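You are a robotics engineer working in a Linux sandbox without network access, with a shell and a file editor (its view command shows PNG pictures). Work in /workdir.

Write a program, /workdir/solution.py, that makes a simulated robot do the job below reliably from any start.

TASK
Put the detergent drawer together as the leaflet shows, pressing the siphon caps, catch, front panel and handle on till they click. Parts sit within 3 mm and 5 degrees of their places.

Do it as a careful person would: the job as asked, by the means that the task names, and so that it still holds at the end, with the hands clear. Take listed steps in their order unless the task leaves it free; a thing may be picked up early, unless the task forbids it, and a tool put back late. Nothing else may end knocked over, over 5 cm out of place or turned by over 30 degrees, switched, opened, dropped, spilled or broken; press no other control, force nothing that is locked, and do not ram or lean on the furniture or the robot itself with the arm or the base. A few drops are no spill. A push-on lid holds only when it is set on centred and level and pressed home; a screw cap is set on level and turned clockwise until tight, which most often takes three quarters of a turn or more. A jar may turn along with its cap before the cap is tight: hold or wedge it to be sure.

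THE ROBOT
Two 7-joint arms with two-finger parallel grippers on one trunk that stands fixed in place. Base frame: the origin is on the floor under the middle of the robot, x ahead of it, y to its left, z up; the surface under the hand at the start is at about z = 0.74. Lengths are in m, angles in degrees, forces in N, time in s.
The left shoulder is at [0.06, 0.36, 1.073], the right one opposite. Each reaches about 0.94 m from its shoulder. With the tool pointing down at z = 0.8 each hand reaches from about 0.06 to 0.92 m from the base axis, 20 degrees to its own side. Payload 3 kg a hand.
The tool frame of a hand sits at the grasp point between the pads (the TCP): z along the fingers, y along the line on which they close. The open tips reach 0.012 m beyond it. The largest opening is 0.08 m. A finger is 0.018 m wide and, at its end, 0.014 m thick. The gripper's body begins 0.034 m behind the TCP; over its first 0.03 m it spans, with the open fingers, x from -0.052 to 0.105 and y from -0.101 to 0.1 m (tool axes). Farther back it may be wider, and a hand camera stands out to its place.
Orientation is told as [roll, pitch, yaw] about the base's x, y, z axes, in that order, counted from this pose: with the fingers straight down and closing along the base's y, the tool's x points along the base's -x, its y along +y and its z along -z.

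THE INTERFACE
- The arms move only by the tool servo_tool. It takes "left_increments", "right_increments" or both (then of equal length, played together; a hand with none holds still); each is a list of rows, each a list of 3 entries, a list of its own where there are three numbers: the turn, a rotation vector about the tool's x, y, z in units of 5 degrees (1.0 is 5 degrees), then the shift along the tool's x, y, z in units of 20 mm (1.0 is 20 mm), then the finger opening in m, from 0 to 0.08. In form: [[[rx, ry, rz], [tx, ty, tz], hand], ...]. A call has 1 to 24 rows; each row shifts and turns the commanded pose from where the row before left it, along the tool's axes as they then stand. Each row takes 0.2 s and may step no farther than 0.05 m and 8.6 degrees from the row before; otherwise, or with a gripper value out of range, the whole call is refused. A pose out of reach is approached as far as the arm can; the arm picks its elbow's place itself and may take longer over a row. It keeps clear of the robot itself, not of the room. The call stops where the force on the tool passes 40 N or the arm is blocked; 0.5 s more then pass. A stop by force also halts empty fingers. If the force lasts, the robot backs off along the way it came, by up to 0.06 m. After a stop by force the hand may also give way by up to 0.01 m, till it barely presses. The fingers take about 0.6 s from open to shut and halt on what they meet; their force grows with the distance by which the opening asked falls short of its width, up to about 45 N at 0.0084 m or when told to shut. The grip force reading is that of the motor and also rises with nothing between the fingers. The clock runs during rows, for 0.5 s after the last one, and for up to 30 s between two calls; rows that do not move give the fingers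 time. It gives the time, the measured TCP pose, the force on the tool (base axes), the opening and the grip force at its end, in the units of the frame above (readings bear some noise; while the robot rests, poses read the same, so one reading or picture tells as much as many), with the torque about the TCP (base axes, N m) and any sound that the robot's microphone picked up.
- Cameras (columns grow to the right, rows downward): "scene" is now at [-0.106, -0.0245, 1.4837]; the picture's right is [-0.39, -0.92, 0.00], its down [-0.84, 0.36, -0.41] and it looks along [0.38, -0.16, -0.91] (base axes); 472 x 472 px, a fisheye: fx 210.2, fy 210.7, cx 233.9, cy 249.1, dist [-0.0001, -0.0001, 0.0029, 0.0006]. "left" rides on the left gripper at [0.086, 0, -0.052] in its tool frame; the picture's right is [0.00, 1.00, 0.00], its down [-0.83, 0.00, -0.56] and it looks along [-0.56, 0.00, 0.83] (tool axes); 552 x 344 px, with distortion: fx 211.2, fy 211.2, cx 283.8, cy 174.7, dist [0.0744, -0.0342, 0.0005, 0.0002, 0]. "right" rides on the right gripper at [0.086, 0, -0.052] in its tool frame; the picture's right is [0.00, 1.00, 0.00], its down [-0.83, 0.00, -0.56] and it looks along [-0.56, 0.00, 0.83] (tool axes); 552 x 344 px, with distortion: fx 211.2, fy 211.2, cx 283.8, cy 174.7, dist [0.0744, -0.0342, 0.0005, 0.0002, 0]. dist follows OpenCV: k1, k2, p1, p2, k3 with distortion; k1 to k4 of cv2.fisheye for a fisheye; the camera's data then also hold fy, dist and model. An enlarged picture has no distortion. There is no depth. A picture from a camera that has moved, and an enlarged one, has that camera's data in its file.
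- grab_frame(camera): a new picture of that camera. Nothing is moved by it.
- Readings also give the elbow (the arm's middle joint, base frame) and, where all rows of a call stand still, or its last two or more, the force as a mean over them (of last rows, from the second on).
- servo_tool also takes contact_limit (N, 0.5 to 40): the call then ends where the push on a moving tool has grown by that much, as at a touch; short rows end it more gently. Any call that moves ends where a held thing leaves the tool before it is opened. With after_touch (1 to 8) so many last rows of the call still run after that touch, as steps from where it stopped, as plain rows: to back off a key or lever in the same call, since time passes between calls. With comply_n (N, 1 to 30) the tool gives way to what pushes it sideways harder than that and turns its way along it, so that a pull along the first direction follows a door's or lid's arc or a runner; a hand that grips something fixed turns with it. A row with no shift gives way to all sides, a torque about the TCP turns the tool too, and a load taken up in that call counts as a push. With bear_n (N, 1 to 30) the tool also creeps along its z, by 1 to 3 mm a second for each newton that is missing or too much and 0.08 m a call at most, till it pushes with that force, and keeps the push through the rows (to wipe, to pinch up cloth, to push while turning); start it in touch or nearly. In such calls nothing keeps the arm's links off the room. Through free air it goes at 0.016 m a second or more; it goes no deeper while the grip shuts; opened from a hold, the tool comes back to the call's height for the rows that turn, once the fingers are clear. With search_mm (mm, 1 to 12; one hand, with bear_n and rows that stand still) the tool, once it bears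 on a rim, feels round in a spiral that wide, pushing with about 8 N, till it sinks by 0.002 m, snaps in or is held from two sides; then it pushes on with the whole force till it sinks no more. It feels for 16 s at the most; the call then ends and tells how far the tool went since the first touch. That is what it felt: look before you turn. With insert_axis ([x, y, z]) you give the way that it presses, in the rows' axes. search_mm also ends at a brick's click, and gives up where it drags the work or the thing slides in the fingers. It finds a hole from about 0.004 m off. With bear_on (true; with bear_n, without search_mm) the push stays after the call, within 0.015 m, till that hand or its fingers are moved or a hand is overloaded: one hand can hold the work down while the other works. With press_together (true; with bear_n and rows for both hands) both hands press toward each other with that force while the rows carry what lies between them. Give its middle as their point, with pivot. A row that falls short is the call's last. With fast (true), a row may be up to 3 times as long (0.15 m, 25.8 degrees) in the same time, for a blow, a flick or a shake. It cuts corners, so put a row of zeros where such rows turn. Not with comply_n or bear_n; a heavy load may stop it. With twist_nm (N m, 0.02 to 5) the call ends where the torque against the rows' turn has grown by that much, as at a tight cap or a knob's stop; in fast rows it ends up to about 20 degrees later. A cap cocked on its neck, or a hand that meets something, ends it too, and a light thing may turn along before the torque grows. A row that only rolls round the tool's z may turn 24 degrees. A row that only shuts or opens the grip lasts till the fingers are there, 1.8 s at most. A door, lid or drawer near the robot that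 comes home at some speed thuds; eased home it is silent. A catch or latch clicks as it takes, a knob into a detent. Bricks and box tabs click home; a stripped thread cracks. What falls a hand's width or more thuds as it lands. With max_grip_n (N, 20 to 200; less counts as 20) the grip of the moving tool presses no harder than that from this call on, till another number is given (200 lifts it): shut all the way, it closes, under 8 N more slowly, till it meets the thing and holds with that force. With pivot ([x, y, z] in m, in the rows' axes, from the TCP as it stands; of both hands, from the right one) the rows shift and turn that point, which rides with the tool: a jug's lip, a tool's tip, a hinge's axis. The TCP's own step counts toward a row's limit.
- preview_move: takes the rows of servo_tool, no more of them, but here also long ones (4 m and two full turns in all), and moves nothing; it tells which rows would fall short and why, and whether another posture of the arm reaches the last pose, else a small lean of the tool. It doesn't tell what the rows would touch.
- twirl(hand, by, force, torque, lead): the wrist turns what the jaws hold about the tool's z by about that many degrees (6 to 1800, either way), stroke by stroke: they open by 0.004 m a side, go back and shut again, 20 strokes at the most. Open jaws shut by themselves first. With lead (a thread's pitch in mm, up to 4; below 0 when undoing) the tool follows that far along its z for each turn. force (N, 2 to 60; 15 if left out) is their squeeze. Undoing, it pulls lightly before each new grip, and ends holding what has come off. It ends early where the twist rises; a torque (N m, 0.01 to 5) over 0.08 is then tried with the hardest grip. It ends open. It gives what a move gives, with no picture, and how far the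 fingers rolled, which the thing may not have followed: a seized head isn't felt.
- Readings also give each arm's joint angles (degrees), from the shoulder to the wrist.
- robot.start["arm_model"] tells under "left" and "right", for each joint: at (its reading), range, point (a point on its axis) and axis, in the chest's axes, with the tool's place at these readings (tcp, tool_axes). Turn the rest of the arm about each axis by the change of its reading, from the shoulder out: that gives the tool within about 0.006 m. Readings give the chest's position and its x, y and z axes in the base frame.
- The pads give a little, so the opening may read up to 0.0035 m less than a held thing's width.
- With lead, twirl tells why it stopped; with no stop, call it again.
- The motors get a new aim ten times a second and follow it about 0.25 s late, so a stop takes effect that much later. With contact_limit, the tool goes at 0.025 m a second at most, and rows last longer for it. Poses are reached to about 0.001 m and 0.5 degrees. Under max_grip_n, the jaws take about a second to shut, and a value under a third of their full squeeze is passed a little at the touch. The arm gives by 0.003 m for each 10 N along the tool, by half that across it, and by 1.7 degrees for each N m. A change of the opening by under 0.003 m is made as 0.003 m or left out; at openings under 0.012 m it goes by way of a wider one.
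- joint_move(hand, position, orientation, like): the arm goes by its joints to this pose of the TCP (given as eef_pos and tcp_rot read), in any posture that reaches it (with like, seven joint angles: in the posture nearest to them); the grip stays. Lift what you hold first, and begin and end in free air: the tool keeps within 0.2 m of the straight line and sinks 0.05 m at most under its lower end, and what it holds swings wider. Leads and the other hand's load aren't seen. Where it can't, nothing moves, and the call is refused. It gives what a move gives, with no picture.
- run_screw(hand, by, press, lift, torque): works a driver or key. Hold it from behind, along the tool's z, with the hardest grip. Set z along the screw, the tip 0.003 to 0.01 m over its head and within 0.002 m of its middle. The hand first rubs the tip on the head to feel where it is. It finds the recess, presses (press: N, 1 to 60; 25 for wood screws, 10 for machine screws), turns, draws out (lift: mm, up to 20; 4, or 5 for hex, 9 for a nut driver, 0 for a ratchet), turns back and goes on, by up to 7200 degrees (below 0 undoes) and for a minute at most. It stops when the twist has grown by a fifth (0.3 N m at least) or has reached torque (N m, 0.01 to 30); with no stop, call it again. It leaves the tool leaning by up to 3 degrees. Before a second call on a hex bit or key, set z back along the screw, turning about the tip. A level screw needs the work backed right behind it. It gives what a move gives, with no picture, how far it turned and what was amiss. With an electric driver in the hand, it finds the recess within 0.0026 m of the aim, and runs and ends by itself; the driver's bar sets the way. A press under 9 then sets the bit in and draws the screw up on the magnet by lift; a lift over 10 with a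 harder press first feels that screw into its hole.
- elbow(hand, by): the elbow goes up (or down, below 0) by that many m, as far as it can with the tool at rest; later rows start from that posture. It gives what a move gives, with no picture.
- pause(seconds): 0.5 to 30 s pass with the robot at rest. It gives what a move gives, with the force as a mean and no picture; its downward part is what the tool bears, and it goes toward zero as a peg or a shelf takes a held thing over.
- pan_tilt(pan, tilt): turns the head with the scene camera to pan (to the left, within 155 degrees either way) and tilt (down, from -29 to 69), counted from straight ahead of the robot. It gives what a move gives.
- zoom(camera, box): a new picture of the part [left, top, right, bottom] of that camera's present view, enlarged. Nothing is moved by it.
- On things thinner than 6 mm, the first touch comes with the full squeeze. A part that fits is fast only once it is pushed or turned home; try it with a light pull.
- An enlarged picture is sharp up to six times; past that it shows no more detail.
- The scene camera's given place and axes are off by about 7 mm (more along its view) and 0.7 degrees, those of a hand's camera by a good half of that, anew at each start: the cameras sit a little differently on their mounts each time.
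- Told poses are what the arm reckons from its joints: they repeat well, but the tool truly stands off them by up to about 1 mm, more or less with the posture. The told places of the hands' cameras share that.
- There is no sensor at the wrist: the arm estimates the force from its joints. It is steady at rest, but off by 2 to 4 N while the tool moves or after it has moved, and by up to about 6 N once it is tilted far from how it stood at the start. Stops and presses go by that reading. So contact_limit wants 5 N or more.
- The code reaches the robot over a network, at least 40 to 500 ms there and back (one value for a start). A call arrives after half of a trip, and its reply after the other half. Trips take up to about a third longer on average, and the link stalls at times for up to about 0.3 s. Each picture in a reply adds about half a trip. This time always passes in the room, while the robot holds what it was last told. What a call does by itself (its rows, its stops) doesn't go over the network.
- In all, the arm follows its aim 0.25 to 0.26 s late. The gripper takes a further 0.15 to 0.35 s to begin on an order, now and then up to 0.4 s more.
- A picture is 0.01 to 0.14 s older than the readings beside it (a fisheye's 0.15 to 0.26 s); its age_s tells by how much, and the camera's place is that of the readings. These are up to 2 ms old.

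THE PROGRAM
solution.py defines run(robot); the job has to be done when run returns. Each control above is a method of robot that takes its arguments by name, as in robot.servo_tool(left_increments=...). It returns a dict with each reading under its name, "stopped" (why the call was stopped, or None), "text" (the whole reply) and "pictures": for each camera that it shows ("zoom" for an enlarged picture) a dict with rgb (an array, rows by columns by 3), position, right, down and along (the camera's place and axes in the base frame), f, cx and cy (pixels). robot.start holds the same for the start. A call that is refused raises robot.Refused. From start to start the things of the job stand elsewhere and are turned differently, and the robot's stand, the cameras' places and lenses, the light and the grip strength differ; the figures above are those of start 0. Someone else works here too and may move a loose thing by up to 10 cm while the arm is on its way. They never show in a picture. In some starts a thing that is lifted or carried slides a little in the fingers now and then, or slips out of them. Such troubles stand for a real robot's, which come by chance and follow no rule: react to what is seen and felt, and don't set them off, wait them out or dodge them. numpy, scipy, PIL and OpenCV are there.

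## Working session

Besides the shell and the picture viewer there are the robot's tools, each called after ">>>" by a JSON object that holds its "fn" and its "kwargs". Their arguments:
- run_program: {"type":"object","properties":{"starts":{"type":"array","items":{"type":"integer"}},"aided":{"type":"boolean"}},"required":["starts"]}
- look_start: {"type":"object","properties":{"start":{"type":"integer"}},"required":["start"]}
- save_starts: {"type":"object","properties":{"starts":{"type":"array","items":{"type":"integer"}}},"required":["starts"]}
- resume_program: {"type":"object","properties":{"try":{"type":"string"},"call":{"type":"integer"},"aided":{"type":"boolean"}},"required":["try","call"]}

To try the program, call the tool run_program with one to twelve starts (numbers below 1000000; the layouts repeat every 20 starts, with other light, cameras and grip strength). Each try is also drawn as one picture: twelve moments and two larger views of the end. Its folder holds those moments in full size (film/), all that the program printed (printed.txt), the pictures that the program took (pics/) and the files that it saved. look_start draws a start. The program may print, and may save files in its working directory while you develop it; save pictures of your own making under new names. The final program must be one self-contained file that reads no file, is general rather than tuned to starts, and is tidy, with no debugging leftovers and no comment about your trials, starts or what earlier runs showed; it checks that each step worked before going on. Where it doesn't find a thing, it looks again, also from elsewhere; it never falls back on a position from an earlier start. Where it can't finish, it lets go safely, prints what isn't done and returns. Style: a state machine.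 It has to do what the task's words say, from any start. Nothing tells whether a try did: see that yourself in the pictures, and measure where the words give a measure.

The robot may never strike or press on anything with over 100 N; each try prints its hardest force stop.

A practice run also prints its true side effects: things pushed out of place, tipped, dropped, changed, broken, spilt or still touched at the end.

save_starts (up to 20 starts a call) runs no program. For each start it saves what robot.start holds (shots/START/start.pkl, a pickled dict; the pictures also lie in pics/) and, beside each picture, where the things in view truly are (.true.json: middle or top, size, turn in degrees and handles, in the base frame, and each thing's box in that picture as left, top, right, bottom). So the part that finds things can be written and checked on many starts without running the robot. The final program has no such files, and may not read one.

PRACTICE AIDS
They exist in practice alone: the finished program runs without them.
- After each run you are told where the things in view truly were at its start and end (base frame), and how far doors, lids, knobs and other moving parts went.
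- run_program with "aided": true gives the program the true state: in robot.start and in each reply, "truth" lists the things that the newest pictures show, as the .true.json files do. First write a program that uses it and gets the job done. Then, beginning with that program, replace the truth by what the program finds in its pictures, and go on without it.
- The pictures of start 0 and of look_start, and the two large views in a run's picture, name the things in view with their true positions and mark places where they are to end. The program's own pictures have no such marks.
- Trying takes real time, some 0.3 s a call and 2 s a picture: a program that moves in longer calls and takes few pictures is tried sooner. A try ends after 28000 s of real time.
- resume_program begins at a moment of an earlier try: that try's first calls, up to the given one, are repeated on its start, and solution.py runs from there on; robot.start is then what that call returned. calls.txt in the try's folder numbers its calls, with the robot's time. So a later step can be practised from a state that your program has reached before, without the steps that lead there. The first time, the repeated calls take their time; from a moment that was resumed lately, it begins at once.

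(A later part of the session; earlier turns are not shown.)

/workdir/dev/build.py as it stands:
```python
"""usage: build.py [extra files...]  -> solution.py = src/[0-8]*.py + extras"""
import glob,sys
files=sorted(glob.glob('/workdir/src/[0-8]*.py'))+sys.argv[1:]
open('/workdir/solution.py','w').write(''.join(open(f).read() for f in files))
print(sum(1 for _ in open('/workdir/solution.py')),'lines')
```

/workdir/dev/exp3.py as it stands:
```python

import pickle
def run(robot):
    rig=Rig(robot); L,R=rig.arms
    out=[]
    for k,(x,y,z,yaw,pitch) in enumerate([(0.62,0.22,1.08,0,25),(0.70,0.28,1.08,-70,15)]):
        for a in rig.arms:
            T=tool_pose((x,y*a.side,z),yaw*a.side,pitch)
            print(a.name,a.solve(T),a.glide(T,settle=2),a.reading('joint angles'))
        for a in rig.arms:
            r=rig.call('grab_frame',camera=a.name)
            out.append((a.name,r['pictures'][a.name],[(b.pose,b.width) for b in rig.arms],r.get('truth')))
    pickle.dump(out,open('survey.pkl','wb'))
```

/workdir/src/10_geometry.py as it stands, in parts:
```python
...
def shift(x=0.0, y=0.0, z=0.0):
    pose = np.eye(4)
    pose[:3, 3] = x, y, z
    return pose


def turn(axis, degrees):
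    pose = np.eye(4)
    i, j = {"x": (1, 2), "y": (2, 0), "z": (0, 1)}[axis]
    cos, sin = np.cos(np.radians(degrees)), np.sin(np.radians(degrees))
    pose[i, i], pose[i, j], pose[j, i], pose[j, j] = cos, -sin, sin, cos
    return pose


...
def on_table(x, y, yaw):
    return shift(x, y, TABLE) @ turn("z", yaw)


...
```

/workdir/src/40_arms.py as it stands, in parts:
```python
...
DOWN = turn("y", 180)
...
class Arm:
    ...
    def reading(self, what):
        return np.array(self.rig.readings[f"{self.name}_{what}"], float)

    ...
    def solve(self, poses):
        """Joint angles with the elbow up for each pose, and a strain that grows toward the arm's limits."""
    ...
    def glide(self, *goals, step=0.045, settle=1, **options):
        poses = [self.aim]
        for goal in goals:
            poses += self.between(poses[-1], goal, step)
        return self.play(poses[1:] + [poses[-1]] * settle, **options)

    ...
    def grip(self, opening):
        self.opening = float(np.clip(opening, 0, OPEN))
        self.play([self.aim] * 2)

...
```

>>> {"fn": "run_program", "kwargs": {"starts": [20,21,22,23,24,25,26,27,28,29], "aided": true}}

```text
start 20: the program ran to its end; ended at 10 s after 8 calls; force stops 0; side effects: none; picture: runs/009_start20/film.png
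truly, at the start (base frame, m): drawer shell middle [0.64, -0.074, 0.765], turned -86.0 degrees; long divider middle [0.522, 0.232, 0.781], turned 14.0 degrees; short divider middle [0.483, 0.162, 0.781], turned -76.0 degrees; liquid flap middle [0.454, 0.273, 0.781], turned -76.0 degrees; softener insert middle [0.727, -0.229, 0.77], turned -70.0 degrees; siphon cap middle [0.471, -0.191, 0.749], turned 49.0 degrees; siphon cap middle [0.521, -0.213, 0.756], turned -60.0 degrees; stop catch middle [0.429, -0.325, 0.755], turned -90.0 degrees; front panel middle [0.578, 0.246, 0.788], turned -76.0 degrees; pull handle middle [0.78, -0.409, 0.754], turned -4.0 degrees; slotted holder middle [0.522, 0.232, 0.757], turned -76.0 degrees
truly, at the end (base frame, m): drawer shell middle [0.64, -0.074, 0.765], turned -86.0 degrees; long divider middle [0.522, 0.232, 0.781], turned 14.0 degrees; short divider middle [0.483, 0.162, 0.781], turned -76.0 degrees; liquid flap middle [0.454, 0.273, 0.781], turned -76.0 degrees; softener insert middle [0.727, -0.229, 0.77], turned -70.0 degrees; siphon cap middle [0.471, -0.191, 0.749], turned 49.0 degrees; siphon cap middle [0.521, -0.213, 0.756], turned -60.0 degrees; stop catch middle [0.429, -0.325, 0.755], turned -90.0 degrees; front panel middle [0.578, 0.246, 0.788], turned -76.0 degrees; pull handle middle [0.78, -0.409, 0.754], turned -4.0 degrees; slotted holder middle [0.522, 0.232, 0.757], turned -76.0 degrees; leaflet middle [0.92, -0.075, 0.873], turned -95.0 degrees
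left (array([[1.21013340e+01, 2.11510851e+01, 9.90049563e-03, 8.59245652e+01,
        5.12516575e+00, 9.74017264e+01, 1.16692344e+01]]), array([0.])) None [12.6 21.1 -0.7 86.   5.4 97.2 11.4]
right (array([[1.20980570e+01, 2.11776173e+01, 9.76777474e-03, 8.58788160e+01,
        5.13609992e+00, 9.74233953e+01, 1.16851341e+01]]), array([0.])) None [ 8.1 21.3  5.  85.9  3.5 97.3 12.7]
left (array([[ 1.09162818e+01,  2.17360662e+01, -4.01856330e-02,
         8.67074205e+01, -1.30362047e+01,  7.96515265e+01,
        -5.58589823e+01]]), array([0.])) None [  7.6  22.    4.   86.3 -14.4  80.2 -54.9]
right (array([[ 1.09213515e+01,  2.17726690e+01, -4.02276107e-02,
         8.66485269e+01, -1.30266670e+01,  7.96804653e+01,
        -5.58449523e+01]]), array([0.])) None [  3.2  22.    9.3  86.5 -16.2  80.3 -53.8]

start 21: the program ran to its end; ended at 13 s after 8 calls; force stops 0; side effects: none; picture: runs/009_start21/film.png
truly, at the start (base frame, m): drawer shell middle [0.546, -0.047, 0.765], turned -92.0 degrees; long divider middle [0.578, 0.221, 0.781], turned -15.0 degrees; short divider middle [0.51, 0.18, 0.781], turned -105.0 degrees; liquid flap middle [0.541, 0.291, 0.781], turned -105.0 degrees; softener insert middle [0.587, -0.227, 0.77], turned -108.0 degrees; siphon cap middle [0.542, -0.309, 0.756], turned -77.0 degrees; siphon cap middle [0.477, -0.235, 0.756], turned -81.0 degrees; stop catch middle [0.499, -0.39, 0.755], turned -56.0 degrees; front panel middle [0.635, 0.205, 0.788], turned -105.0 degrees; pull handle middle [0.593, -0.348, 0.754], turned -85.0 degrees; slotted holder middle [0.578, 0.221, 0.757], turned -105.0 degrees; leaflet middle [0.869, -0.066, 0.873], turned -89.0 degrees
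truly, at the end (base frame, m): drawer shell middle [0.546, -0.047, 0.765], turned -92.0 degrees; long divider middle [0.578, 0.221, 0.781], turned -15.0 degrees; short divider middle [0.51, 0.18, 0.781], turned -105.0 degrees; liquid flap middle [0.541, 0.291, 0.781], turned -105.0 degrees; softener insert middle [0.587, -0.227, 0.77], turned -108.0 degrees; siphon cap middle [0.542, -0.309, 0.756], turned -77.0 degrees; siphon cap middle [0.477, -0.235, 0.756], turned -81.0 degrees; stop catch middle [0.499, -0.39, 0.755], turned -56.0 degrees; front panel middle [0.635, 0.205, 0.788], turned -105.0 degrees; pull handle middle [0.593, -0.348, 0.754], turned -85.0 degrees; slotted holder middle [0.578, 0.221, 0.757], turned -105.0 degrees; leaflet middle [0.869, -0.066, 0.873], turned -89.0 degrees
left (array([[1.21098986e+01, 2.11375640e+01, 9.87299269e-03, 8.59471785e+01,
        5.13093596e+00, 9.74004390e+01, 1.16847412e+01]]), array([0.])) None [ 8.  21.2  5.  86.   3.8 97.2 12.7]
right (array([[1.21035815e+01, 2.11297498e+01, 9.93253972e-03, 8.59525983e+01,
        5.12795183e+00, 9.73892159e+01, 1.16640899e+01]]), array([0.])) None [ 7.5 21.3  5.6 85.9  3.5 97.4 12.9]
left (array([[ 1.09368983e+01,  2.17071775e+01, -4.01082660e-02,
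         8.67536140e+01, -1.30339965e+01,  7.96499157e+01,
        -5.58287953e+01]]), array([0.])) None [  3.1  21.9   9.4  86.7 -16.3  80.  -53.8]
right (array([[ 1.09275204e+01,  2.17092346e+01, -4.00728681e-02,
         8.67445135e+01, -1.30333038e+01,  7.96375263e+01,
        -5.58505043e+01]]), array([0.])) None [  2.8  22.1   9.9  86.4 -16.7  80.5 -53.6]

start 22: the program ran to its end; ended at 11 s after 8 calls; force stops 0; side effects: none; picture: runs/009_start22/film.png
truly, at the start (base frame, m): drawer shell middle [0.622, 0.011, 0.765], turned 82.0 degrees; long divider middle [0.666, 0.309, 0.781], turned -16.0 degrees; short divider middle [0.597, 0.269, 0.781], turned -106.0 degrees; liquid flap middle [0.629, 0.379, 0.781], turned -106.0 degrees; softener insert middle [0.47, 0.193, 0.77], turned 139.0 degrees; siphon cap middle [0.61, -0.146, 0.749], turned -52.0 degrees; siphon cap middle [0.422, -0.192, 0.756], turned -94.0 degrees; stop catch middle [0.565, -0.268, 0.748], turned -4.0 degrees; front panel middle [0.722, 0.292, 0.788], turned -106.0 degrees; pull handle middle [0.671, -0.28, 0.754], turned -62.0 degrees; slotted holder middle [0.666, 0.309, 0.757], turned -106.0 degrees
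truly, at the end (base frame, m): drawer shell middle [0.622, 0.011, 0.765], turned 82.0 degrees; long divider middle [0.666, 0.309, 0.781], turned -16.0 degrees; short divider middle [0.597, 0.269, 0.781], turned -106.0 degrees; liquid flap middle [0.629, 0.379, 0.781], turned -106.0 degrees; softener insert middle [0.47, 0.193, 0.77], turned 139.0 degrees; siphon cap middle [0.61, -0.146, 0.749], turned -52.0 degrees; siphon cap middle [0.422, -0.192, 0.756], turned -94.0 degrees; stop catch middle [0.565, -0.268, 0.748], turned -4.0 degrees; front panel middle [0.722, 0.292, 0.788], turned -106.0 degrees; pull handle middle [0.671, -0.28, 0.754], turned -62.0 degrees; slotted holder middle [0.666, 0.309, 0.757], turned -106.0 degrees; leaflet middle [0.931, -0.028, 0.873], turned -92.0 degrees
left (array([[1.20945422e+01, 2.11393180e+01, 9.93690032e-03, 8.59337916e+01,
        5.12524980e+00, 9.74076187e+01, 1.16718694e+01]]), array([0.])) None [ 5.5 21.4  8.1 85.9  2.7 97.3 13.7]
right (array([[1.21192719e+01, 2.11593202e+01, 9.92512001e-03, 8.59168136e+01,
        5.13132434e+00, 9.73952606e+01, 1.16803586e+01]]), array([0.])) None [16.8 21.  -5.7 86.2  6.6 97.2 10.4]
left (array([[ 1.09159330e+01,  2.17319003e+01, -4.00634196e-02,
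         8.67130817e+01, -1.30352979e+01,  7.96529994e+01,
        -5.58511362e+01]]), array([0.])) None [  0.8  22.4  12.4  86.1 -17.6  81.  -53.2]
right (array([[ 1.09413142e+01,  2.17449543e+01, -4.01117527e-02,
         8.66971122e+01, -1.30319275e+01,  7.96512922e+01,
        -5.58420087e+01]]), array([0.])) None [ 11.4  21.6  -0.7  87.  -12.7  79.3 -56.2]

start 23: the program ran to its end; ended at 11 s after 8 calls; force stops 0; side effects: none; picture: runs/009_start23/film.png
truly, at the start (base frame, m): drawer shell middle [0.645, -0.08, 0.765], turned -90.0 degrees; long divider middle [0.612, 0.187, 0.781], turned 24.0 degrees; short divider middle [0.584, 0.112, 0.781], turned -66.0 degrees; liquid flap middle [0.538, 0.218, 0.781], turned -66.0 degrees; softener insert middle [0.721, -0.288, 0.77], turned -2.0 degrees; siphon cap middle [0.575, -0.205, 0.749], turned 160.0 degrees; siphon cap middle [0.557, -0.276, 0.749], turned 36.0 degrees; stop catch middle [0.596, -0.371, 0.755], turned -112.0 degrees; front panel middle [0.665, 0.21, 0.788], turned -66.0 degrees; pull handle middle [0.626, -0.286, 0.754], turned 68.0 degrees; slotted holder middle [0.612, 0.187, 0.757], turned -66.0 degrees
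truly, at the end (base frame, m): drawer shell middle [0.645, -0.08, 0.765], turned -90.0 degrees; long divider middle [0.612, 0.187, 0.781], turned 24.0 degrees; short divider middle [0.584, 0.112, 0.781], turned -66.0 degrees; liquid flap middle [0.538, 0.218, 0.781], turned -66.0 degrees; softener insert middle [0.721, -0.288, 0.77], turned -2.0 degrees; siphon cap middle [0.575, -0.205, 0.749], turned 160.0 degrees; siphon cap middle [0.557, -0.276, 0.749], turned 36.0 degrees; stop catch middle [0.596, -0.371, 0.755], turned -112.0 degrees; front panel middle [0.665, 0.21, 0.788], turned -66.0 degrees; pull handle middle [0.626, -0.286, 0.754], turned 68.0 degrees; slotted holder middle [0.612, 0.187, 0.757], turned -66.0 degrees; leaflet middle [0.898, -0.04, 0.873], turned -88.0 degrees
left (array([[1.20999865e+01, 2.11637754e+01, 9.92369711e-03, 8.59304270e+01,
        5.13267932e+00, 9.73955515e+01, 1.16730666e+01]]), array([0.])) None [10.6 21.   1.7 86.1  4.6 97.1 11.7]
right (array([[1.21222506e+01, 2.11592944e+01, 1.00309200e-02, 8.59310134e+01,
        5.13328726e+00, 9.73889305e+01, 1.16809522e+01]]), array([0.])) None [ 6.  21.3  7.5 86.   2.9 97.2 13.4]
left (array([[ 1.09245895e+01,  2.17225131e+01, -4.00816297e-02,
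         8.67493138e+01, -1.30287794e+01,  7.96379354e+01,
        -5.58408549e+01]]), array([0.])) None [  5.8  22.    6.2  86.4 -15.3  80.3 -54.5]
right (array([[ 1.09471812e+01,  2.17397136e+01, -3.99681491e-02,
         8.67217633e+01, -1.30314320e+01,  7.96407744e+01,
        -5.58343489e+01]]), array([0.])) None [  1.3  22.4  11.8  86.1 -17.3  80.8 -53.3]

start 24: the program ran to its end; ended at 10 s after 8 calls; force stops 0; side effects: none; picture: runs/009_start24/film.png
truly, at the start (base frame, m): drawer shell middle [0.617, -0.076, 0.765], turned 180.0 degrees; long divider middle [0.718, 0.196, 0.781], turned -17.0 degrees; short divider middle [0.648, 0.157, 0.781], turned -107.0 degrees; liquid flap middle [0.682, 0.267, 0.781], turned -107.0 degrees; softener insert middle [0.792, -0.286, 0.77], turned 58.0 degrees; siphon cap middle [0.646, -0.283, 0.749], turned 55.0 degrees; siphon cap middle [0.703, -0.27, 0.756], turned -95.0 degrees; stop catch middle [0.625, -0.41, 0.755], turned -87.0 degrees; front panel middle [0.774, 0.179, 0.788], turned -107.0 degrees; pull handle middle [0.663, -0.467, 0.754], turned -1.0 degrees; slotted holder middle [0.718, 0.196, 0.757], turned -107.0 degrees
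truly, at the end (base frame, m): drawer shell middle [0.617, -0.076, 0.765], turned 180.0 degrees; long divider middle [0.718, 0.196, 0.781], turned -17.0 degrees; short divider middle [0.648, 0.157, 0.781], turned -107.0 degrees; liquid flap middle [0.682, 0.267, 0.781], turned -107.0 degrees; softener insert middle [0.792, -0.286, 0.77], turned 58.0 degrees; siphon cap middle [0.646, -0.283, 0.749], turned 55.0 degrees; siphon cap middle [0.703, -0.27, 0.756], turned -95.0 degrees; stop catch middle [0.625, -0.41, 0.755], turned -87.0 degrees; front panel middle [0.774, 0.179, 0.788], turned -107.0 degrees; pull handle middle [0.663, -0.467, 0.754], turned -1.0 degrees; slotted holder middle [0.718, 0.196, 0.757], turned -107.0 degrees; leaflet middle [0.977, -0.048, 0.873], turned -90.0 degrees
left (array([[1.20979062e+01, 2.12190874e+01, 9.95967528e-03, 8.58201210e+01,
        5.12239307e+00, 9.74451349e+01, 1.16793128e+01]]), array([0.])) None [12.1 21.1 -0.1 86.1  5.3 97.3 11.6]
right (array([[1.21058625e+01, 2.12145803e+01, 9.86758116e-03, 8.58194420e+01,
        5.13514945e+00, 9.74349460e+01, 1.16687446e+01]]), array([0.])) None [ 9.3 21.1  3.5 86.1  3.9 97.2 12.4]
left (array([[ 1.09254359e+01,  2.17895745e+01, -4.00550714e-02,
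         8.66263701e+01, -1.30378875e+01,  7.96876831e+01,
        -5.58472020e+01]]), array([0.])) None [  7.1  21.8   4.5  86.6 -14.4  80.1 -54.7]
right (array([[ 1.09350246e+01,  2.17692481e+01, -4.01151063e-02,
         8.66439831e+01, -1.30245402e+01,  7.96761562e+01,
        -5.58554835e+01]]), array([0.])) None [  4.4  22.    7.9  86.5 -15.7  80.2 -54.2]

start 25: the program ran to its end; ended at 11 s after 8 calls; force stops 0; side effects: none; picture: runs/009_start25/film.png
truly, at the start (base frame, m): drawer shell middle [0.528, -0.147, 0.765], turned -123.0 degrees; long divider middle [0.549, 0.149, 0.781], turned -19.0 degrees; short divider middle [0.478, 0.112, 0.781], turned -109.0 degrees; liquid flap middle [0.516, 0.221, 0.781], turned -109.0 degrees; softener insert middle [0.612, -0.352, 0.77], turned -172.0 degrees; siphon cap middle [0.498, -0.354, 0.749], turned -168.0 degrees; siphon cap middle [0.492, -0.426, 0.756], turned -83.0 degrees; stop catch middle [0.404, -0.347, 0.748], turned -75.0 degrees; front panel middle [0.605, 0.13, 0.788], turned -109.0 degrees; pull handle middle [0.62, -0.512, 0.754], turned -29.0 degrees; slotted holder middle [0.549, 0.149, 0.757], turned -109.0 degrees
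truly, at the end (base frame, m): drawer shell middle [0.528, -0.147, 0.765], turned -123.0 degrees; long divider middle [0.549, 0.149, 0.781], turned -19.0 degrees; short divider middle [0.478, 0.112, 0.781], turned -109.0 degrees; liquid flap middle [0.516, 0.221, 0.781], turned -109.0 degrees; softener insert middle [0.612, -0.352, 0.77], turned -172.0 degrees; siphon cap middle [0.498, -0.354, 0.749], turned -168.0 degrees; siphon cap middle [0.492, -0.426, 0.756], turned -83.0 degrees; stop catch middle [0.404, -0.347, 0.748], turned -75.0 degrees; front panel middle [0.605, 0.13, 0.788], turned -109.0 degrees; pull handle middle [0.62, -0.512, 0.754], turned -29.0 degrees; leaflet middle [0.895, -0.177, 0.873], turned -86.0 degrees; slotted holder middle [0.549, 0.149, 0.757], turned -109.0 degrees
left (array([[1.21106639e+01, 2.11852454e+01, 1.00302444e-02, 8.58837553e+01,
        5.12704111e+00, 9.74157645e+01, 1.16775605e+01]]), array([0.])) None [16.5 21.1 -5.4 86.1  6.7 97.4 10.2]
right (array([[1.20956135e+01, 2.11811862e+01, 9.76231046e-03, 8.58718630e+01,
        5.12984192e+00, 9.74203790e+01, 1.16734752e+01]]), array([0.])) None [ 5.7 21.3  7.7 86.   2.9 97.3 13.6]
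left (array([[ 1.09283767e+01,  2.17572768e+01, -4.00305808e-02,
         8.66880828e+01, -1.30354514e+01,  7.96588066e+01,
        -5.58503217e+01]]), array([0.])) None [ 11.2  21.9  -0.5  86.4 -12.7  79.8 -55.8]
right (array([[ 1.09185264e+01,  2.17725874e+01, -4.02546868e-02,
         8.66439035e+01, -1.30295183e+01,  7.96743162e+01,
        -5.58556860e+01]]), array([0.])) None [  1.   22.2  12.   86.5 -17.2  80.4 -53.2]

start 26: the program ran to its end; ended at 11 s after 8 calls; force stops 0; side effects: none; picture: runs/009_start26/film.png
truly, at the start (base frame, m): drawer shell middle [0.607, -0.134, 0.765], turned -94.0 degrees; long divider middle [0.658, 0.186, 0.781], turned 5.0 degrees; short divider middle [0.608, 0.124, 0.781], turned -85.0 degrees; liquid flap middle [0.598, 0.238, 0.781], turned -85.0 degrees; softener insert middle [0.614, -0.321, 0.77], turned -158.0 degrees; siphon cap middle [0.53, -0.277, 0.749], turned 69.0 degrees; siphon cap middle [0.523, -0.432, 0.756], turned -55.0 degrees; stop catch middle [0.583, -0.45, 0.748], turned 157.0 degrees; front panel middle [0.716, 0.191, 0.788], turned -85.0 degrees; pull handle middle [0.69, -0.488, 0.754], turned -115.0 degrees; slotted holder middle [0.658, 0.186, 0.757], turned -85.0 degrees; leaflet middle [0.933, -0.077, 0.873], turned -105.0 degrees
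truly, at the end (base frame, m): drawer shell middle [0.607, -0.134, 0.765], turned -94.0 degrees; long divider middle [0.658, 0.186, 0.781], turned 5.0 degrees; short divider middle [0.608, 0.124, 0.781], turned -85.0 degrees; liquid flap middle [0.598, 0.238, 0.781], turned -85.0 degrees; softener insert middle [0.614, -0.321, 0.77], turned -158.0 degrees; siphon cap middle [0.53, -0.277, 0.749], turned 69.0 degrees; siphon cap middle [0.523, -0.432, 0.756], turned -55.0 degrees; stop catch middle [0.583, -0.45, 0.748], turned 157.0 degrees; front panel middle [0.716, 0.191, 0.788], turned -85.0 degrees; pull handle middle [0.69, -0.488, 0.754], turned -115.0 degrees; slotted holder middle [0.658, 0.186, 0.757], turned -85.0 degrees; leaflet middle [0.933, -0.077, 0.873], turned -105.0 degrees
left (array([[1.21024454e+01, 2.12021394e+01, 9.78193593e-03, 8.58285770e+01,
        5.13285978e+00, 9.74526626e+01, 1.16739860e+01]]), array([0.])) None [10.8 21.1  1.6 86.   4.7 97.3 11.8]
right (array([[1.21042596e+01, 2.11958586e+01, 9.92262599e-03, 8.58323655e+01,
        5.12342373e+00, 9.74479339e+01, 1.16753734e+01]]), array([0.])) None [ 6.7 21.1  6.7 86.2  3.2 97.  13. ]
left (array([[ 1.09358391e+01,  2.17725266e+01, -4.00775865e-02,
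         8.66302147e+01, -1.30254465e+01,  7.97013828e+01,
        -5.58551180e+01]]), array([0.])) None [  5.9  21.8   6.1  86.7 -15.2  80.  -54.5]
right (array([[ 1.09283531e+01,  2.17658516e+01, -4.00728141e-02,
         8.66391878e+01, -1.30370177e+01,  7.96913385e+01,
        -5.58566314e+01]]), array([0.])) None [  2.   22.1  10.9  86.5 -17.1  80.5 -53.5]

start 27: the program ran to its end; ended at 12 s after 8 calls; force stops 0; side effects: none; picture: runs/009_start27/film.png
truly, at the start (base frame, m): drawer shell middle [0.661, -0.039, 0.765], turned 7.0 degrees; long divider middle [0.691, 0.302, 0.781], turned -6.0 degrees; short divider middle [0.63, 0.251, 0.781], turned -96.0 degrees; liquid flap middle [0.642, 0.365, 0.781], turned -96.0 degrees; softener insert middle [0.844, -0.339, 0.77], turned 5.0 degrees; siphon cap middle [0.487, -0.037, 0.749], turned -85.0 degrees; siphon cap middle [0.538, -0.241, 0.756], turned -92.0 degrees; stop catch middle [0.552, -0.304, 0.755], turned -79.0 degrees; front panel middle [0.749, 0.296, 0.788], turned -96.0 degrees; pull handle middle [0.729, -0.273, 0.754], turned -111.0 degrees; slotted holder middle [0.691, 0.302, 0.757], turned -96.0 degrees
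truly, at the end (base frame, m): drawer shell middle [0.661, -0.039, 0.765], turned 7.0 degrees; long divider middle [0.691, 0.302, 0.781], turned -6.0 degrees; short divider middle [0.63, 0.251, 0.781], turned -96.0 degrees; liquid flap middle [0.642, 0.365, 0.781], turned -96.0 degrees; softener insert middle [0.844, -0.339, 0.77], turned 5.0 degrees; siphon cap middle [0.487, -0.037, 0.749], turned -85.0 degrees; siphon cap middle [0.538, -0.241, 0.756], turned -92.0 degrees; stop catch middle [0.552, -0.304, 0.755], turned -79.0 degrees; front panel middle [0.749, 0.296, 0.788], turned -96.0 degrees; pull handle middle [0.729, -0.273, 0.754], turned -111.0 degrees; slotted holder middle [0.691, 0.302, 0.757], turned -96.0 degrees
left (array([[1.21145731e+01, 2.11687952e+01, 9.88330040e-03, 8.59150174e+01,
        5.12770165e+00, 9.73949297e+01, 1.16793336e+01]]), array([0.])) None [ 9.4 21.2  3.1 85.9  4.4 97.4 12.4]
right (array([[1.20948173e+01, 2.11633172e+01, 9.76804181e-03, 8.59194153e+01,
        5.12017803e+00, 9.73982190e+01, 1.16640879e+01]]), array([0.])) None [ 8.3 21.2  4.7 86.   3.7 97.3 12.6]
left (array([[ 1.09349459e+01,  2.17510314e+01, -4.01509972e-02,
         8.67004302e+01, -1.30372066e+01,  7.96491895e+01,
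        -5.58411154e+01]]), array([0.])) None [  4.6  22.1   7.6  86.3 -15.7  80.4 -54.2]
right (array([[ 1.09141675e+01,  2.17421963e+01, -4.02853115e-02,
         8.67091541e+01, -1.30395813e+01,  7.96471822e+01,
        -5.58572125e+01]]), array([0.])) None [  3.4  21.9   9.1  86.7 -16.1  80.  -54. ]

start 28: the program ran to its end; ended at 12 s after 8 calls; force stops 0; side effects: none; picture: runs/009_start28/film.png
truly, at the start (base frame, m): drawer shell middle [0.683, -0.242, 0.765], turned -9.0 degrees; long divider middle [0.617, 0.163, 0.781], turned -16.0 degrees; short divider middle [0.549, 0.123, 0.781], turned -106.0 degrees; liquid flap middle [0.58, 0.234, 0.781], turned -106.0 degrees; softener insert middle [0.509, -0.084, 0.77], turned 16.0 degrees; siphon cap middle [0.543, -0.237, 0.749], turned -166.0 degrees; siphon cap middle [0.492, -0.248, 0.756], turned -117.0 degrees; stop catch middle [0.465, -0.408, 0.748], turned -13.0 degrees; front panel middle [0.674, 0.147, 0.788], turned -106.0 degrees; pull handle middle [0.631, -0.449, 0.754], turned 98.0 degrees; slotted holder middle [0.617, 0.163, 0.757], turned -106.0 degrees
truly, at the end (base frame, m): drawer shell middle [0.683, -0.242, 0.765], turned -9.0 degrees; long divider middle [0.617, 0.163, 0.781], turned -16.0 degrees; short divider middle [0.549, 0.123, 0.781], turned -106.0 degrees; liquid flap middle [0.58, 0.234, 0.781], turned -106.0 degrees; softener insert middle [0.509, -0.084, 0.77], turned 16.0 degrees; siphon cap middle [0.543, -0.237, 0.749], turned -166.0 degrees; siphon cap middle [0.492, -0.248, 0.756], turned -117.0 degrees; stop catch middle [0.465, -0.408, 0.748], turned -13.0 degrees; front panel middle [0.674, 0.147, 0.788], turned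 -106.0 degrees; pull handle middle [0.631, -0.449, 0.754], turned 98.0 degrees; slotted holder middle [0.617, 0.163, 0.757], turned -106.0 degrees; leaflet middle [0.936, -0.099, 0.873], turned -91.0 degrees
left (array([[1.20879524e+01, 2.11620182e+01, 9.81139826e-03, 8.59136782e+01,
        5.12930345e+00, 9.74090874e+01, 1.16663978e+01]]), array([0.])) None [15.2 21.4 -3.7 85.6  6.1 97.8 10.9]
right (array([[1.21058872e+01, 2.11771111e+01, 9.68787237e-03, 8.58961037e+01,
        5.12995584e+00, 9.74026266e+01, 1.16792743e+01]]), array([0.])) None [ 7.9 21.   5.2 86.2  3.6 97.  12.6]
left (array([[ 1.09093043e+01,  2.17489465e+01, -4.01644240e-02,
         8.66960684e+01, -1.30303255e+01,  7.96567208e+01,
        -5.58599369e+01]]), array([0.])) None [ 10.   21.8   1.1  86.7 -13.4  79.6 -55.5]
right (array([[ 1.09297721e+01,  2.17425204e+01, -4.02932144e-02,
         8.67041359e+01, -1.30340295e+01,  7.96520850e+01,
        -5.58408645e+01]]), array([0.])) None [  3.1  21.9   9.5  86.7 -16.4  80.1 -53.6]

start 29: the program ran to its end; ended at 10 s after 8 calls; force stops 0; side effects: none; picture: runs/009_start29/film.png
truly, at the start (base frame, m): drawer shell middle [0.672, -0.108, 0.765], turned -82.0 degrees; long divider middle [0.747, 0.155, 0.781], turned -10.0 degrees; short divider middle [0.683, 0.108, 0.781], turned -100.0 degrees; liquid flap middle [0.703, 0.221, 0.781], turned -100.0 degrees; softener insert middle [0.766, -0.297, 0.77], turned -108.0 degrees; siphon cap middle [0.567, -0.288, 0.749], turned 117.0 degrees; siphon cap middle [0.619, -0.384, 0.749], turned 7.0 degrees; stop catch middle [0.664, -0.498, 0.748], turned 142.0 degrees; front panel middle [0.805, 0.145, 0.788], turned -100.0 degrees; pull handle middle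 [0.733, -0.474, 0.754], turned 79.0 degrees; slotted holder middle [0.747, 0.155, 0.757], turned -100.0 degrees
truly, at the end (base frame, m): drawer shell middle [0.672, -0.108, 0.765], turned -82.0 degrees; long divider middle [0.747, 0.155, 0.781], turned -10.0 degrees; short divider middle [0.683, 0.108, 0.781], turned -100.0 degrees; liquid flap middle [0.703, 0.221, 0.781], turned -100.0 degrees; softener insert middle [0.766, -0.297, 0.77], turned -108.0 degrees; siphon cap middle [0.567, -0.288, 0.749], turned 117.0 degrees; siphon cap middle [0.619, -0.384, 0.749], turned 7.0 degrees; stop catch middle [0.664, -0.498, 0.748], turned 142.0 degrees; front panel middle [0.805, 0.145, 0.788], turned -100.0 degrees; pull handle middle [0.733, -0.474, 0.754], turned 79.0 degrees; slotted holder middle [0.747, 0.155, 0.757], turned -100.0 degrees; leaflet middle [0.995, -0.187, 0.873], turned -85.0 degrees
left (array([[1.20997650e+01, 2.11416248e+01, 9.87075792e-03, 8.59371376e+01,
        5.12851310e+00, 9.74028462e+01, 1.16691885e+01]]), array([0.])) None [14.3 21.3 -2.6 85.7  5.8 97.7 11.3]
right (array([[1.21179561e+01, 2.11484175e+01, 9.82280340e-03, 8.59014328e+01,
        5.13964448e+00, 9.74225837e+01, 1.16899932e+01]]), array([0.])) None [ 5.4 21.5  8.3 85.8  2.8 97.3 13.5]
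left (array([[ 1.09175414e+01,  2.17152465e+01, -4.01438954e-02,
         8.67346786e+01, -1.30333251e+01,  7.96493969e+01,
        -5.58567033e+01]]), array([0.])) None [  9.1  21.8   2.2  86.6 -13.8  79.8 -55.3]
right (array([[ 1.09379436e+01,  2.17188819e+01, -4.01193248e-02,
         8.67043432e+01, -1.30252333e+01,  7.96704511e+01,
        -5.58427041e+01]]), array([0.])) None [  0.7  22.2  12.5  86.5 -17.6  80.4 -53.2]
```

```bash
cd /workdir && python3 - <<'E'
s=open('dev/exp3.py').read()
s=s.replace("print(a.name,a.solve(T),a.glide(T,settle=2),a.reading('joint angles'))","a.glide(T,settle=2)")
s+='''    sh=[t for o in out for t in o[3] if t['name']=='drawer shell'][0]
    if abs(sh['centre'][0]-0.56)<0.01 and abs(sh['yaw']-2)<3:
        S=on_table(sh['centre'][0],sh['centre'][1],sh['yaw'])@shift(0,0.0035,0)
        L.glide(L.parking)
        G=shift(-0.0785,-0.04,0.048)@turn('z',90)@DOWN
        R.opening=0.025
        R.glide(shift(0,0,0.1)@S@G,settle=2); R.glide(S@G,step=0.015); R.grip(0)
        R.glide(shift(0.11,0,0)@S@turn('z',35)@G,step=0.01,settle=2)
        print(R.reading('contact_force'),R.width)
        R.grip(0.025); R.glide(shift(0,0,0.15)@R.aim)
'''
open('dev/exp3.py','w').write(s)
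E
python3 dev/build.py dev/exp3.py
```

```text
764 lines
```

>>> {"fn": "run_program", "kwargs": {"starts": [30,31,32,33,34,35,36,37,38,39], "aided": true}}

```text
start 30: the program ran to its end; ended at 10 s after 8 calls; force stops 0; side effects: none; picture: runs/010_start30/film.png
truly, at the start (base frame, m): drawer shell middle [0.69, -0.063, 0.765], turned -124.0 degrees; long divider middle [0.615, 0.232, 0.781], turned 20.0 degrees; short divider middle [0.583, 0.16, 0.781], turned -70.0 degrees; liquid flap middle [0.544, 0.268, 0.781], turned -70.0 degrees; softener insert middle [0.731, -0.25, 0.77], turned 84.0 degrees; siphon cap middle [0.617, -0.267, 0.749], turned 70.0 degrees; siphon cap middle [0.547, -0.308, 0.756], turned -121.0 degrees; stop catch middle [0.662, -0.382, 0.755], turned -63.0 degrees; front panel middle [0.67, 0.252, 0.788], turned -70.0 degrees; pull handle middle [0.714, -0.418, 0.754], turned -88.0 degrees; slotted holder middle [0.615, 0.232, 0.757], turned -70.0 degrees
truly, at the end (base frame, m): drawer shell middle [0.69, -0.063, 0.765], turned -124.0 degrees; long divider middle [0.615, 0.232, 0.781], turned 20.0 degrees; short divider middle [0.583, 0.16, 0.781], turned -70.0 degrees; liquid flap middle [0.544, 0.268, 0.781], turned -70.0 degrees; softener insert middle [0.731, -0.25, 0.77], turned 84.0 degrees; siphon cap middle [0.617, -0.267, 0.749], turned 70.0 degrees; siphon cap middle [0.547, -0.308, 0.756], turned -121.0 degrees; stop catch middle [0.662, -0.382, 0.755], turned -63.0 degrees; front panel middle [0.67, 0.252, 0.788], turned -70.0 degrees; pull handle middle [0.714, -0.418, 0.754], turned -88.0 degrees; slotted holder middle [0.615, 0.232, 0.757], turned -70.0 degrees; leaflet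 middle [1.029, -0.167, 0.873], turned -100.0 degrees

start 31: the program ran to its end; ended at 11 s after 8 calls; force stops 0; side effects: none; picture: runs/010_start31/film.png
truly, at the start (base frame, m): drawer shell middle [0.745, -0.099, 0.765], turned 65.0 degrees; long divider middle [0.747, 0.168, 0.781], turned -6.0 degrees; short divider middle [0.686, 0.116, 0.781], turned -96.0 degrees; liquid flap middle [0.698, 0.231, 0.781], turned -96.0 degrees; softener insert middle [0.74, -0.274, 0.77], turned -96.0 degrees; siphon cap middle [0.523, -0.258, 0.756], turned -59.0 degrees; siphon cap middle [0.551, -0.2, 0.756], turned -97.0 degrees; stop catch middle [0.509, -0.353, 0.755], turned -84.0 degrees; front panel middle [0.805, 0.161, 0.788], turned -96.0 degrees; pull handle middle [0.755, -0.43, 0.754], turned 12.0 degrees; slotted holder middle [0.747, 0.168, 0.757], turned -96.0 degrees
truly, at the end (base frame, m): drawer shell middle [0.745, -0.099, 0.765], turned 65.0 degrees; long divider middle [0.747, 0.168, 0.781], turned -6.0 degrees; short divider middle [0.686, 0.116, 0.781], turned -96.0 degrees; liquid flap middle [0.698, 0.231, 0.781], turned -96.0 degrees; softener insert middle [0.74, -0.274, 0.77], turned -96.0 degrees; siphon cap middle [0.523, -0.258, 0.756], turned -59.0 degrees; siphon cap middle [0.551, -0.2, 0.756], turned -97.0 degrees; stop catch middle [0.509, -0.353, 0.755], turned -84.0 degrees; front panel middle [0.805, 0.161, 0.788], turned -96.0 degrees; pull handle middle [0.755, -0.43, 0.754], turned 12.0 degrees; slotted holder middle [0.747, 0.168, 0.757], turned -96.0 degrees; leaflet middle [1.043, -0.146, 0.873], turned -81.0 degrees

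start 32: the program ran to its end; ended at 11 s after 8 calls; force stops 0; side effects: none; picture: runs/010_start32/film.png
truly, at the start (base frame, m): drawer shell middle [0.567, -0.011, 0.765], turned 106.0 degrees; long divider middle [0.651, 0.261, 0.781], turned 15.0 degrees; short divider middle [0.612, 0.192, 0.781], turned -75.0 degrees; liquid flap middle [0.583, 0.303, 0.781], turned -75.0 degrees; softener insert middle [0.652, -0.202, 0.77], turned 43.0 degrees; siphon cap middle [0.423, -0.172, 0.749], turned 149.0 degrees; siphon cap middle [0.553, -0.237, 0.749], turned -130.0 degrees; stop catch middle [0.444, -0.226, 0.755], turned -56.0 degrees; front panel middle [0.707, 0.276, 0.788], turned -75.0 degrees; pull handle middle [0.757, -0.379, 0.754], turned -114.0 degrees; slotted holder middle [0.651, 0.261, 0.757], turned -75.0 degrees; leaflet middle [0.912, -0.128, 0.873], turned -91.0 degrees
truly, at the end (base frame, m): drawer shell middle [0.567, -0.011, 0.765], turned 106.0 degrees; long divider middle [0.651, 0.261, 0.781], turned 15.0 degrees; short divider middle [0.612, 0.192, 0.781], turned -75.0 degrees; liquid flap middle [0.583, 0.303, 0.781], turned -75.0 degrees; softener insert middle [0.652, -0.202, 0.77], turned 43.0 degrees; siphon cap middle [0.423, -0.172, 0.749], turned 149.0 degrees; siphon cap middle [0.553, -0.237, 0.749], turned -130.0 degrees; stop catch middle [0.444, -0.226, 0.755], turned -56.0 degrees; front panel middle [0.707, 0.276, 0.788], turned -75.0 degrees; pull handle middle [0.757, -0.379, 0.754], turned -114.0 degrees; slotted holder middle [0.651, 0.261, 0.757], turned -75.0 degrees; leaflet middle [0.912, -0.128, 0.873], turned -91.0 degrees

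start 33: the program ran to its end; ended at 11 s after 8 calls; force stops 0; side effects: none; picture: runs/010_start33/film.png
truly, at the start (base frame, m): drawer shell middle [0.551, -0.048, 0.765], turned -171.0 degrees; long divider middle [0.463, 0.226, 0.781], turned 0.0 degrees; short divider middle [0.408, 0.169, 0.781], turned -90.0 degrees; liquid flap middle [0.409, 0.284, 0.781], turned -90.0 degrees; softener insert middle [0.373, -0.064, 0.77], turned 177.0 degrees; siphon cap middle [0.575, -0.211, 0.756], turned -114.0 degrees; siphon cap middle [0.533, -0.331, 0.756], turned -66.0 degrees; stop catch middle [0.4, -0.32, 0.748], turned 28.0 degrees; front panel middle [0.522, 0.226, 0.788], turned -90.0 degrees; pull handle middle [0.602, -0.32, 0.754], turned -73.0 degrees; slotted holder middle [0.463, 0.226, 0.757], turned -90.0 degrees; leaflet middle [0.88, 0.057, 0.873], turned -93.0 degrees
truly, at the end (base frame, m): drawer shell middle [0.551, -0.048, 0.765], turned -171.0 degrees; long divider middle [0.463, 0.226, 0.781], turned 0.0 degrees; short divider middle [0.408, 0.169, 0.781], turned -90.0 degrees; liquid flap middle [0.409, 0.284, 0.781], turned -90.0 degrees; softener insert middle [0.373, -0.064, 0.77], turned 177.0 degrees; siphon cap middle [0.575, -0.211, 0.756], turned -114.0 degrees; siphon cap middle [0.533, -0.331, 0.756], turned -66.0 degrees; stop catch middle [0.4, -0.32, 0.748], turned 28.0 degrees; front panel middle [0.522, 0.226, 0.788], turned -90.0 degrees; pull handle middle [0.602, -0.32, 0.754], turned -73.0 degrees; leaflet middle [0.88, 0.057, 0.873], turned -93.0 degrees; slotted holder middle [0.463, 0.226, 0.757], turned -90.0 degrees

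start 34: the program ran to its end; ended at 11 s after 8 calls; force stops 0; side effects: none; picture: runs/010_start34/film.png
truly, at the start (base frame, m): drawer shell middle [0.83, -0.089, 0.765], turned -6.0 degrees; long divider middle [0.668, 0.301, 0.781], turned 19.0 degrees; short divider middle [0.635, 0.229, 0.781], turned -71.0 degrees; liquid flap middle [0.597, 0.337, 0.781], turned -71.0 degrees; softener insert middle [0.655, -0.439, 0.77], turned 99.0 degrees; siphon cap middle [0.613, 0.011, 0.749], turned -128.0 degrees; siphon cap middle [0.607, -0.156, 0.756], turned -122.0 degrees; stop catch middle [0.574, -0.322, 0.755], turned -99.0 degrees; front panel middle [0.723, 0.32, 0.788], turned -71.0 degrees; pull handle middle [0.728, -0.309, 0.754], turned -146.0 degrees; slotted holder middle [0.668, 0.301, 0.757], turned -71.0 degrees
truly, at the end (base frame, m): drawer shell middle [0.83, -0.089, 0.765], turned -6.0 degrees; long divider middle [0.668, 0.301, 0.781], turned 19.0 degrees; short divider middle [0.635, 0.229, 0.781], turned -71.0 degrees; liquid flap middle [0.597, 0.337, 0.781], turned -71.0 degrees; softener insert middle [0.655, -0.439, 0.77], turned 99.0 degrees; siphon cap middle [0.613, 0.011, 0.749], turned -128.0 degrees; siphon cap middle [0.607, -0.156, 0.756], turned -122.0 degrees; stop catch middle [0.574, -0.322, 0.755], turned -99.0 degrees; front panel middle [0.723, 0.32, 0.788], turned -71.0 degrees; pull handle middle [0.728, -0.309, 0.754], turned -146.0 degrees; slotted holder middle [0.668, 0.301, 0.757], turned -71.0 degrees

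start 35: the program ran to its end; ended at 11 s after 8 calls; force stops 0; side effects: none; picture: runs/010_start35/film.png
truly, at the start (base frame, m): drawer shell middle [0.542, 0.057, 0.765], turned -89.0 degrees; long divider middle [0.519, 0.352, 0.781], turned -4.0 degrees; short divider middle [0.461, 0.298, 0.781], turned -94.0 degrees; liquid flap middle [0.469, 0.413, 0.781], turned -94.0 degrees; softener insert middle [0.633, -0.179, 0.77], turned 95.0 degrees; siphon cap middle [0.48, -0.078, 0.756], turned -51.0 degrees; siphon cap middle [0.569, -0.087, 0.756], turned -84.0 degrees; stop catch middle [0.46, -0.169, 0.755], turned -96.0 degrees; front panel middle [0.578, 0.348, 0.788], turned -94.0 degrees; pull handle middle [0.735, -0.155, 0.754], turned -77.0 degrees; slotted holder middle [0.519, 0.352, 0.757], turned -94.0 degrees
truly, at the end (base frame, m): drawer shell middle [0.542, 0.057, 0.765], turned -89.0 degrees; long divider middle [0.519, 0.352, 0.781], turned -4.0 degrees; short divider middle [0.461, 0.298, 0.781], turned -94.0 degrees; liquid flap middle [0.469, 0.413, 0.781], turned -94.0 degrees; softener insert middle [0.633, -0.179, 0.77], turned 95.0 degrees; siphon cap middle [0.48, -0.078, 0.756], turned -51.0 degrees; siphon cap middle [0.569, -0.087, 0.756], turned -84.0 degrees; stop catch middle [0.46, -0.169, 0.755], turned -96.0 degrees; front panel middle [0.578, 0.348, 0.788], turned -94.0 degrees; pull handle middle [0.735, -0.155, 0.754], turned -77.0 degrees; leaflet middle [0.916, 0.174, 0.873], turned -91.0 degrees; slotted holder middle [0.519, 0.352, 0.757], turned -94.0 degrees

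start 36: the program ran to its end; ended at 12 s after 8 calls; force stops 0; side effects: none; picture: runs/010_start36/film.png
truly, at the start (base frame, m): drawer shell middle [0.68, 0.023, 0.765], turned 93.0 degrees; long divider middle [0.621, 0.259, 0.781], turned 2.0 degrees; short divider middle [0.569, 0.199, 0.781], turned -88.0 degrees; liquid flap middle [0.564, 0.314, 0.781], turned -88.0 degrees; softener insert middle [0.785, -0.157, 0.77], turned 172.0 degrees; siphon cap middle [0.644, -0.203, 0.749], turned -94.0 degrees; siphon cap middle [0.603, -0.208, 0.756], turned -69.0 degrees; stop catch middle [0.703, -0.231, 0.755], turned -82.0 degrees; front panel middle [0.68, 0.261, 0.788], turned -88.0 degrees; pull handle middle [0.788, -0.31, 0.754], turned 122.0 degrees; slotted holder middle [0.621, 0.259, 0.757], turned -88.0 degrees
truly, at the end (base frame, m): drawer shell middle [0.68, 0.023, 0.765], turned 93.0 degrees; long divider middle [0.621, 0.259, 0.781], turned 2.0 degrees; short divider middle [0.569, 0.199, 0.781], turned -88.0 degrees; liquid flap middle [0.564, 0.314, 0.781], turned -88.0 degrees; softener insert middle [0.785, -0.157, 0.77], turned 172.0 degrees; siphon cap middle [0.644, -0.203, 0.749], turned -94.0 degrees; siphon cap middle [0.603, -0.208, 0.756], turned -69.0 degrees; stop catch middle [0.703, -0.231, 0.755], turned -82.0 degrees; front panel middle [0.68, 0.261, 0.788], turned -88.0 degrees; pull handle middle [0.788, -0.31, 0.754], turned 122.0 degrees; slotted holder middle [0.621, 0.259, 0.757], turned -88.0 degrees; leaflet middle [0.984, -0.118, 0.873], turned -94.0 degrees

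start 37: the program ran to its end; ended at 11 s after 8 calls; force stops 0; side effects: none; picture: runs/010_start37/film.png
truly, at the start (base frame, m): drawer shell middle [0.66, -0.03, 0.765], turned 4.0 degrees; long divider middle [0.641, 0.281, 0.781], turned -3.0 degrees; short divider middle [0.582, 0.227, 0.781], turned -93.0 degrees; liquid flap middle [0.589, 0.342, 0.781], turned -93.0 degrees; softener insert middle [0.86, 0.019, 0.77], turned -172.0 degrees; siphon cap middle [0.651, -0.179, 0.756], turned -94.0 degrees; siphon cap middle [0.506, -0.227, 0.756], turned -90.0 degrees; stop catch middle [0.661, -0.235, 0.755], turned -98.0 degrees; front panel middle [0.699, 0.278, 0.788], turned -93.0 degrees; pull handle middle [0.754, -0.261, 0.754], turned 177.0 degrees; slotted holder middle [0.641, 0.281, 0.757], turned -93.0 degrees
truly, at the end (base frame, m): drawer shell middle [0.66, -0.03, 0.765], turned 4.0 degrees; long divider middle [0.641, 0.281, 0.781], turned -3.0 degrees; short divider middle [0.582, 0.227, 0.781], turned -93.0 degrees; liquid flap middle [0.589, 0.342, 0.781], turned -93.0 degrees; softener insert middle [0.86, 0.019, 0.77], turned -172.0 degrees; siphon cap middle [0.651, -0.179, 0.756], turned -94.0 degrees; siphon cap middle [0.506, -0.227, 0.756], turned -90.0 degrees; stop catch middle [0.661, -0.235, 0.755], turned -98.0 degrees; front panel middle [0.699, 0.278, 0.788], turned -93.0 degrees; pull handle middle [0.754, -0.261, 0.754], turned 177.0 degrees; slotted holder middle [0.641, 0.281, 0.757], turned -93.0 degrees

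start 38: the program ran to its end; ended at 11 s after 8 calls; force stops 0; side effects: none; picture: runs/010_start38/film.png
truly, at the start (base frame, m): drawer shell middle [0.733, 0.023, 0.765], turned -88.0 degrees; long divider middle [0.735, 0.272, 0.781], turned 23.0 degrees; short divider middle [0.707, 0.197, 0.781], turned -67.0 degrees; liquid flap middle [0.661, 0.303, 0.781], turned -67.0 degrees; softener insert middle [0.863, -0.122, 0.77], turned 78.0 degrees; siphon cap middle [0.757, -0.101, 0.749], turned 53.0 degrees; siphon cap middle [0.575, -0.213, 0.756], turned -98.0 degrees; stop catch middle [0.746, -0.175, 0.755], turned -56.0 degrees; front panel middle [0.788, 0.295, 0.788], turned -67.0 degrees; pull handle middle [0.902, -0.293, 0.754], turned -133.0 degrees; slotted holder middle [0.735, 0.272, 0.757], turned -67.0 degrees
truly, at the end (base frame, m): drawer shell middle [0.733, 0.023, 0.765], turned -88.0 degrees; long divider middle [0.735, 0.272, 0.781], turned 23.0 degrees; short divider middle [0.707, 0.197, 0.781], turned -67.0 degrees; liquid flap middle [0.661, 0.303, 0.781], turned -67.0 degrees; softener insert middle [0.863, -0.122, 0.77], turned 78.0 degrees; siphon cap middle [0.757, -0.101, 0.749], turned 53.0 degrees; siphon cap middle [0.575, -0.213, 0.756], turned -98.0 degrees; stop catch middle [0.746, -0.175, 0.755], turned -56.0 degrees; front panel middle [0.788, 0.295, 0.788], turned -67.0 degrees; pull handle middle [0.902, -0.293, 0.754], turned -133.0 degrees; slotted holder middle [0.735, 0.272, 0.757], turned -67.0 degrees

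start 39: the program ran to its end; ended at 28 s after 15 calls; force stops 0; side effects: none; picture: runs/010_start39/film.png
truly, at the start (base frame, m): drawer shell middle [0.557, -0.01, 0.765], turned 2.0 degrees; long divider middle [0.674, 0.263, 0.781], turned -12.0 degrees; short divider middle [0.608, 0.218, 0.781], turned -102.0 degrees; liquid flap middle [0.633, 0.331, 0.781], turned -102.0 degrees; softener insert middle [0.76, -0.195, 0.77], turned -50.0 degrees; siphon cap middle [0.589, -0.21, 0.749], turned 106.0 degrees; siphon cap middle [0.539, -0.165, 0.756], turned -96.0 degrees; stop catch middle [0.68, -0.283, 0.755], turned -119.0 degrees; front panel middle [0.731, 0.25, 0.788], turned -102.0 degrees; pull handle middle [0.619, -0.407, 0.754], turned -103.0 degrees; slotted holder middle [0.674, 0.263, 0.757], turned -102.0 degrees
truly, at the end (base frame, m): drawer shell middle [0.669, -0.01, 0.765], turned 37.0 degrees; long divider middle [0.674, 0.263, 0.781], turned -12.0 degrees; short divider middle [0.608, 0.218, 0.781], turned -102.0 degrees; liquid flap middle [0.633, 0.331, 0.781], turned -102.0 degrees; softener insert middle [0.76, -0.195, 0.77], turned -50.0 degrees; siphon cap middle [0.589, -0.21, 0.749], turned 106.0 degrees; siphon cap middle [0.539, -0.165, 0.756], turned -96.0 degrees; stop catch middle [0.68, -0.283, 0.755], turned -119.0 degrees; front panel middle [0.731, 0.25, 0.788], turned -102.0 degrees; pull handle middle [0.619, -0.407, 0.754], turned -103.0 degrees; leaflet middle [0.977, 0.041, 0.873], turned -101.0 degrees; slotted holder middle [0.674, 0.263, 0.757], turned -102.0 degrees
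[-1.3  0.5 -0.5] 0.0029
```

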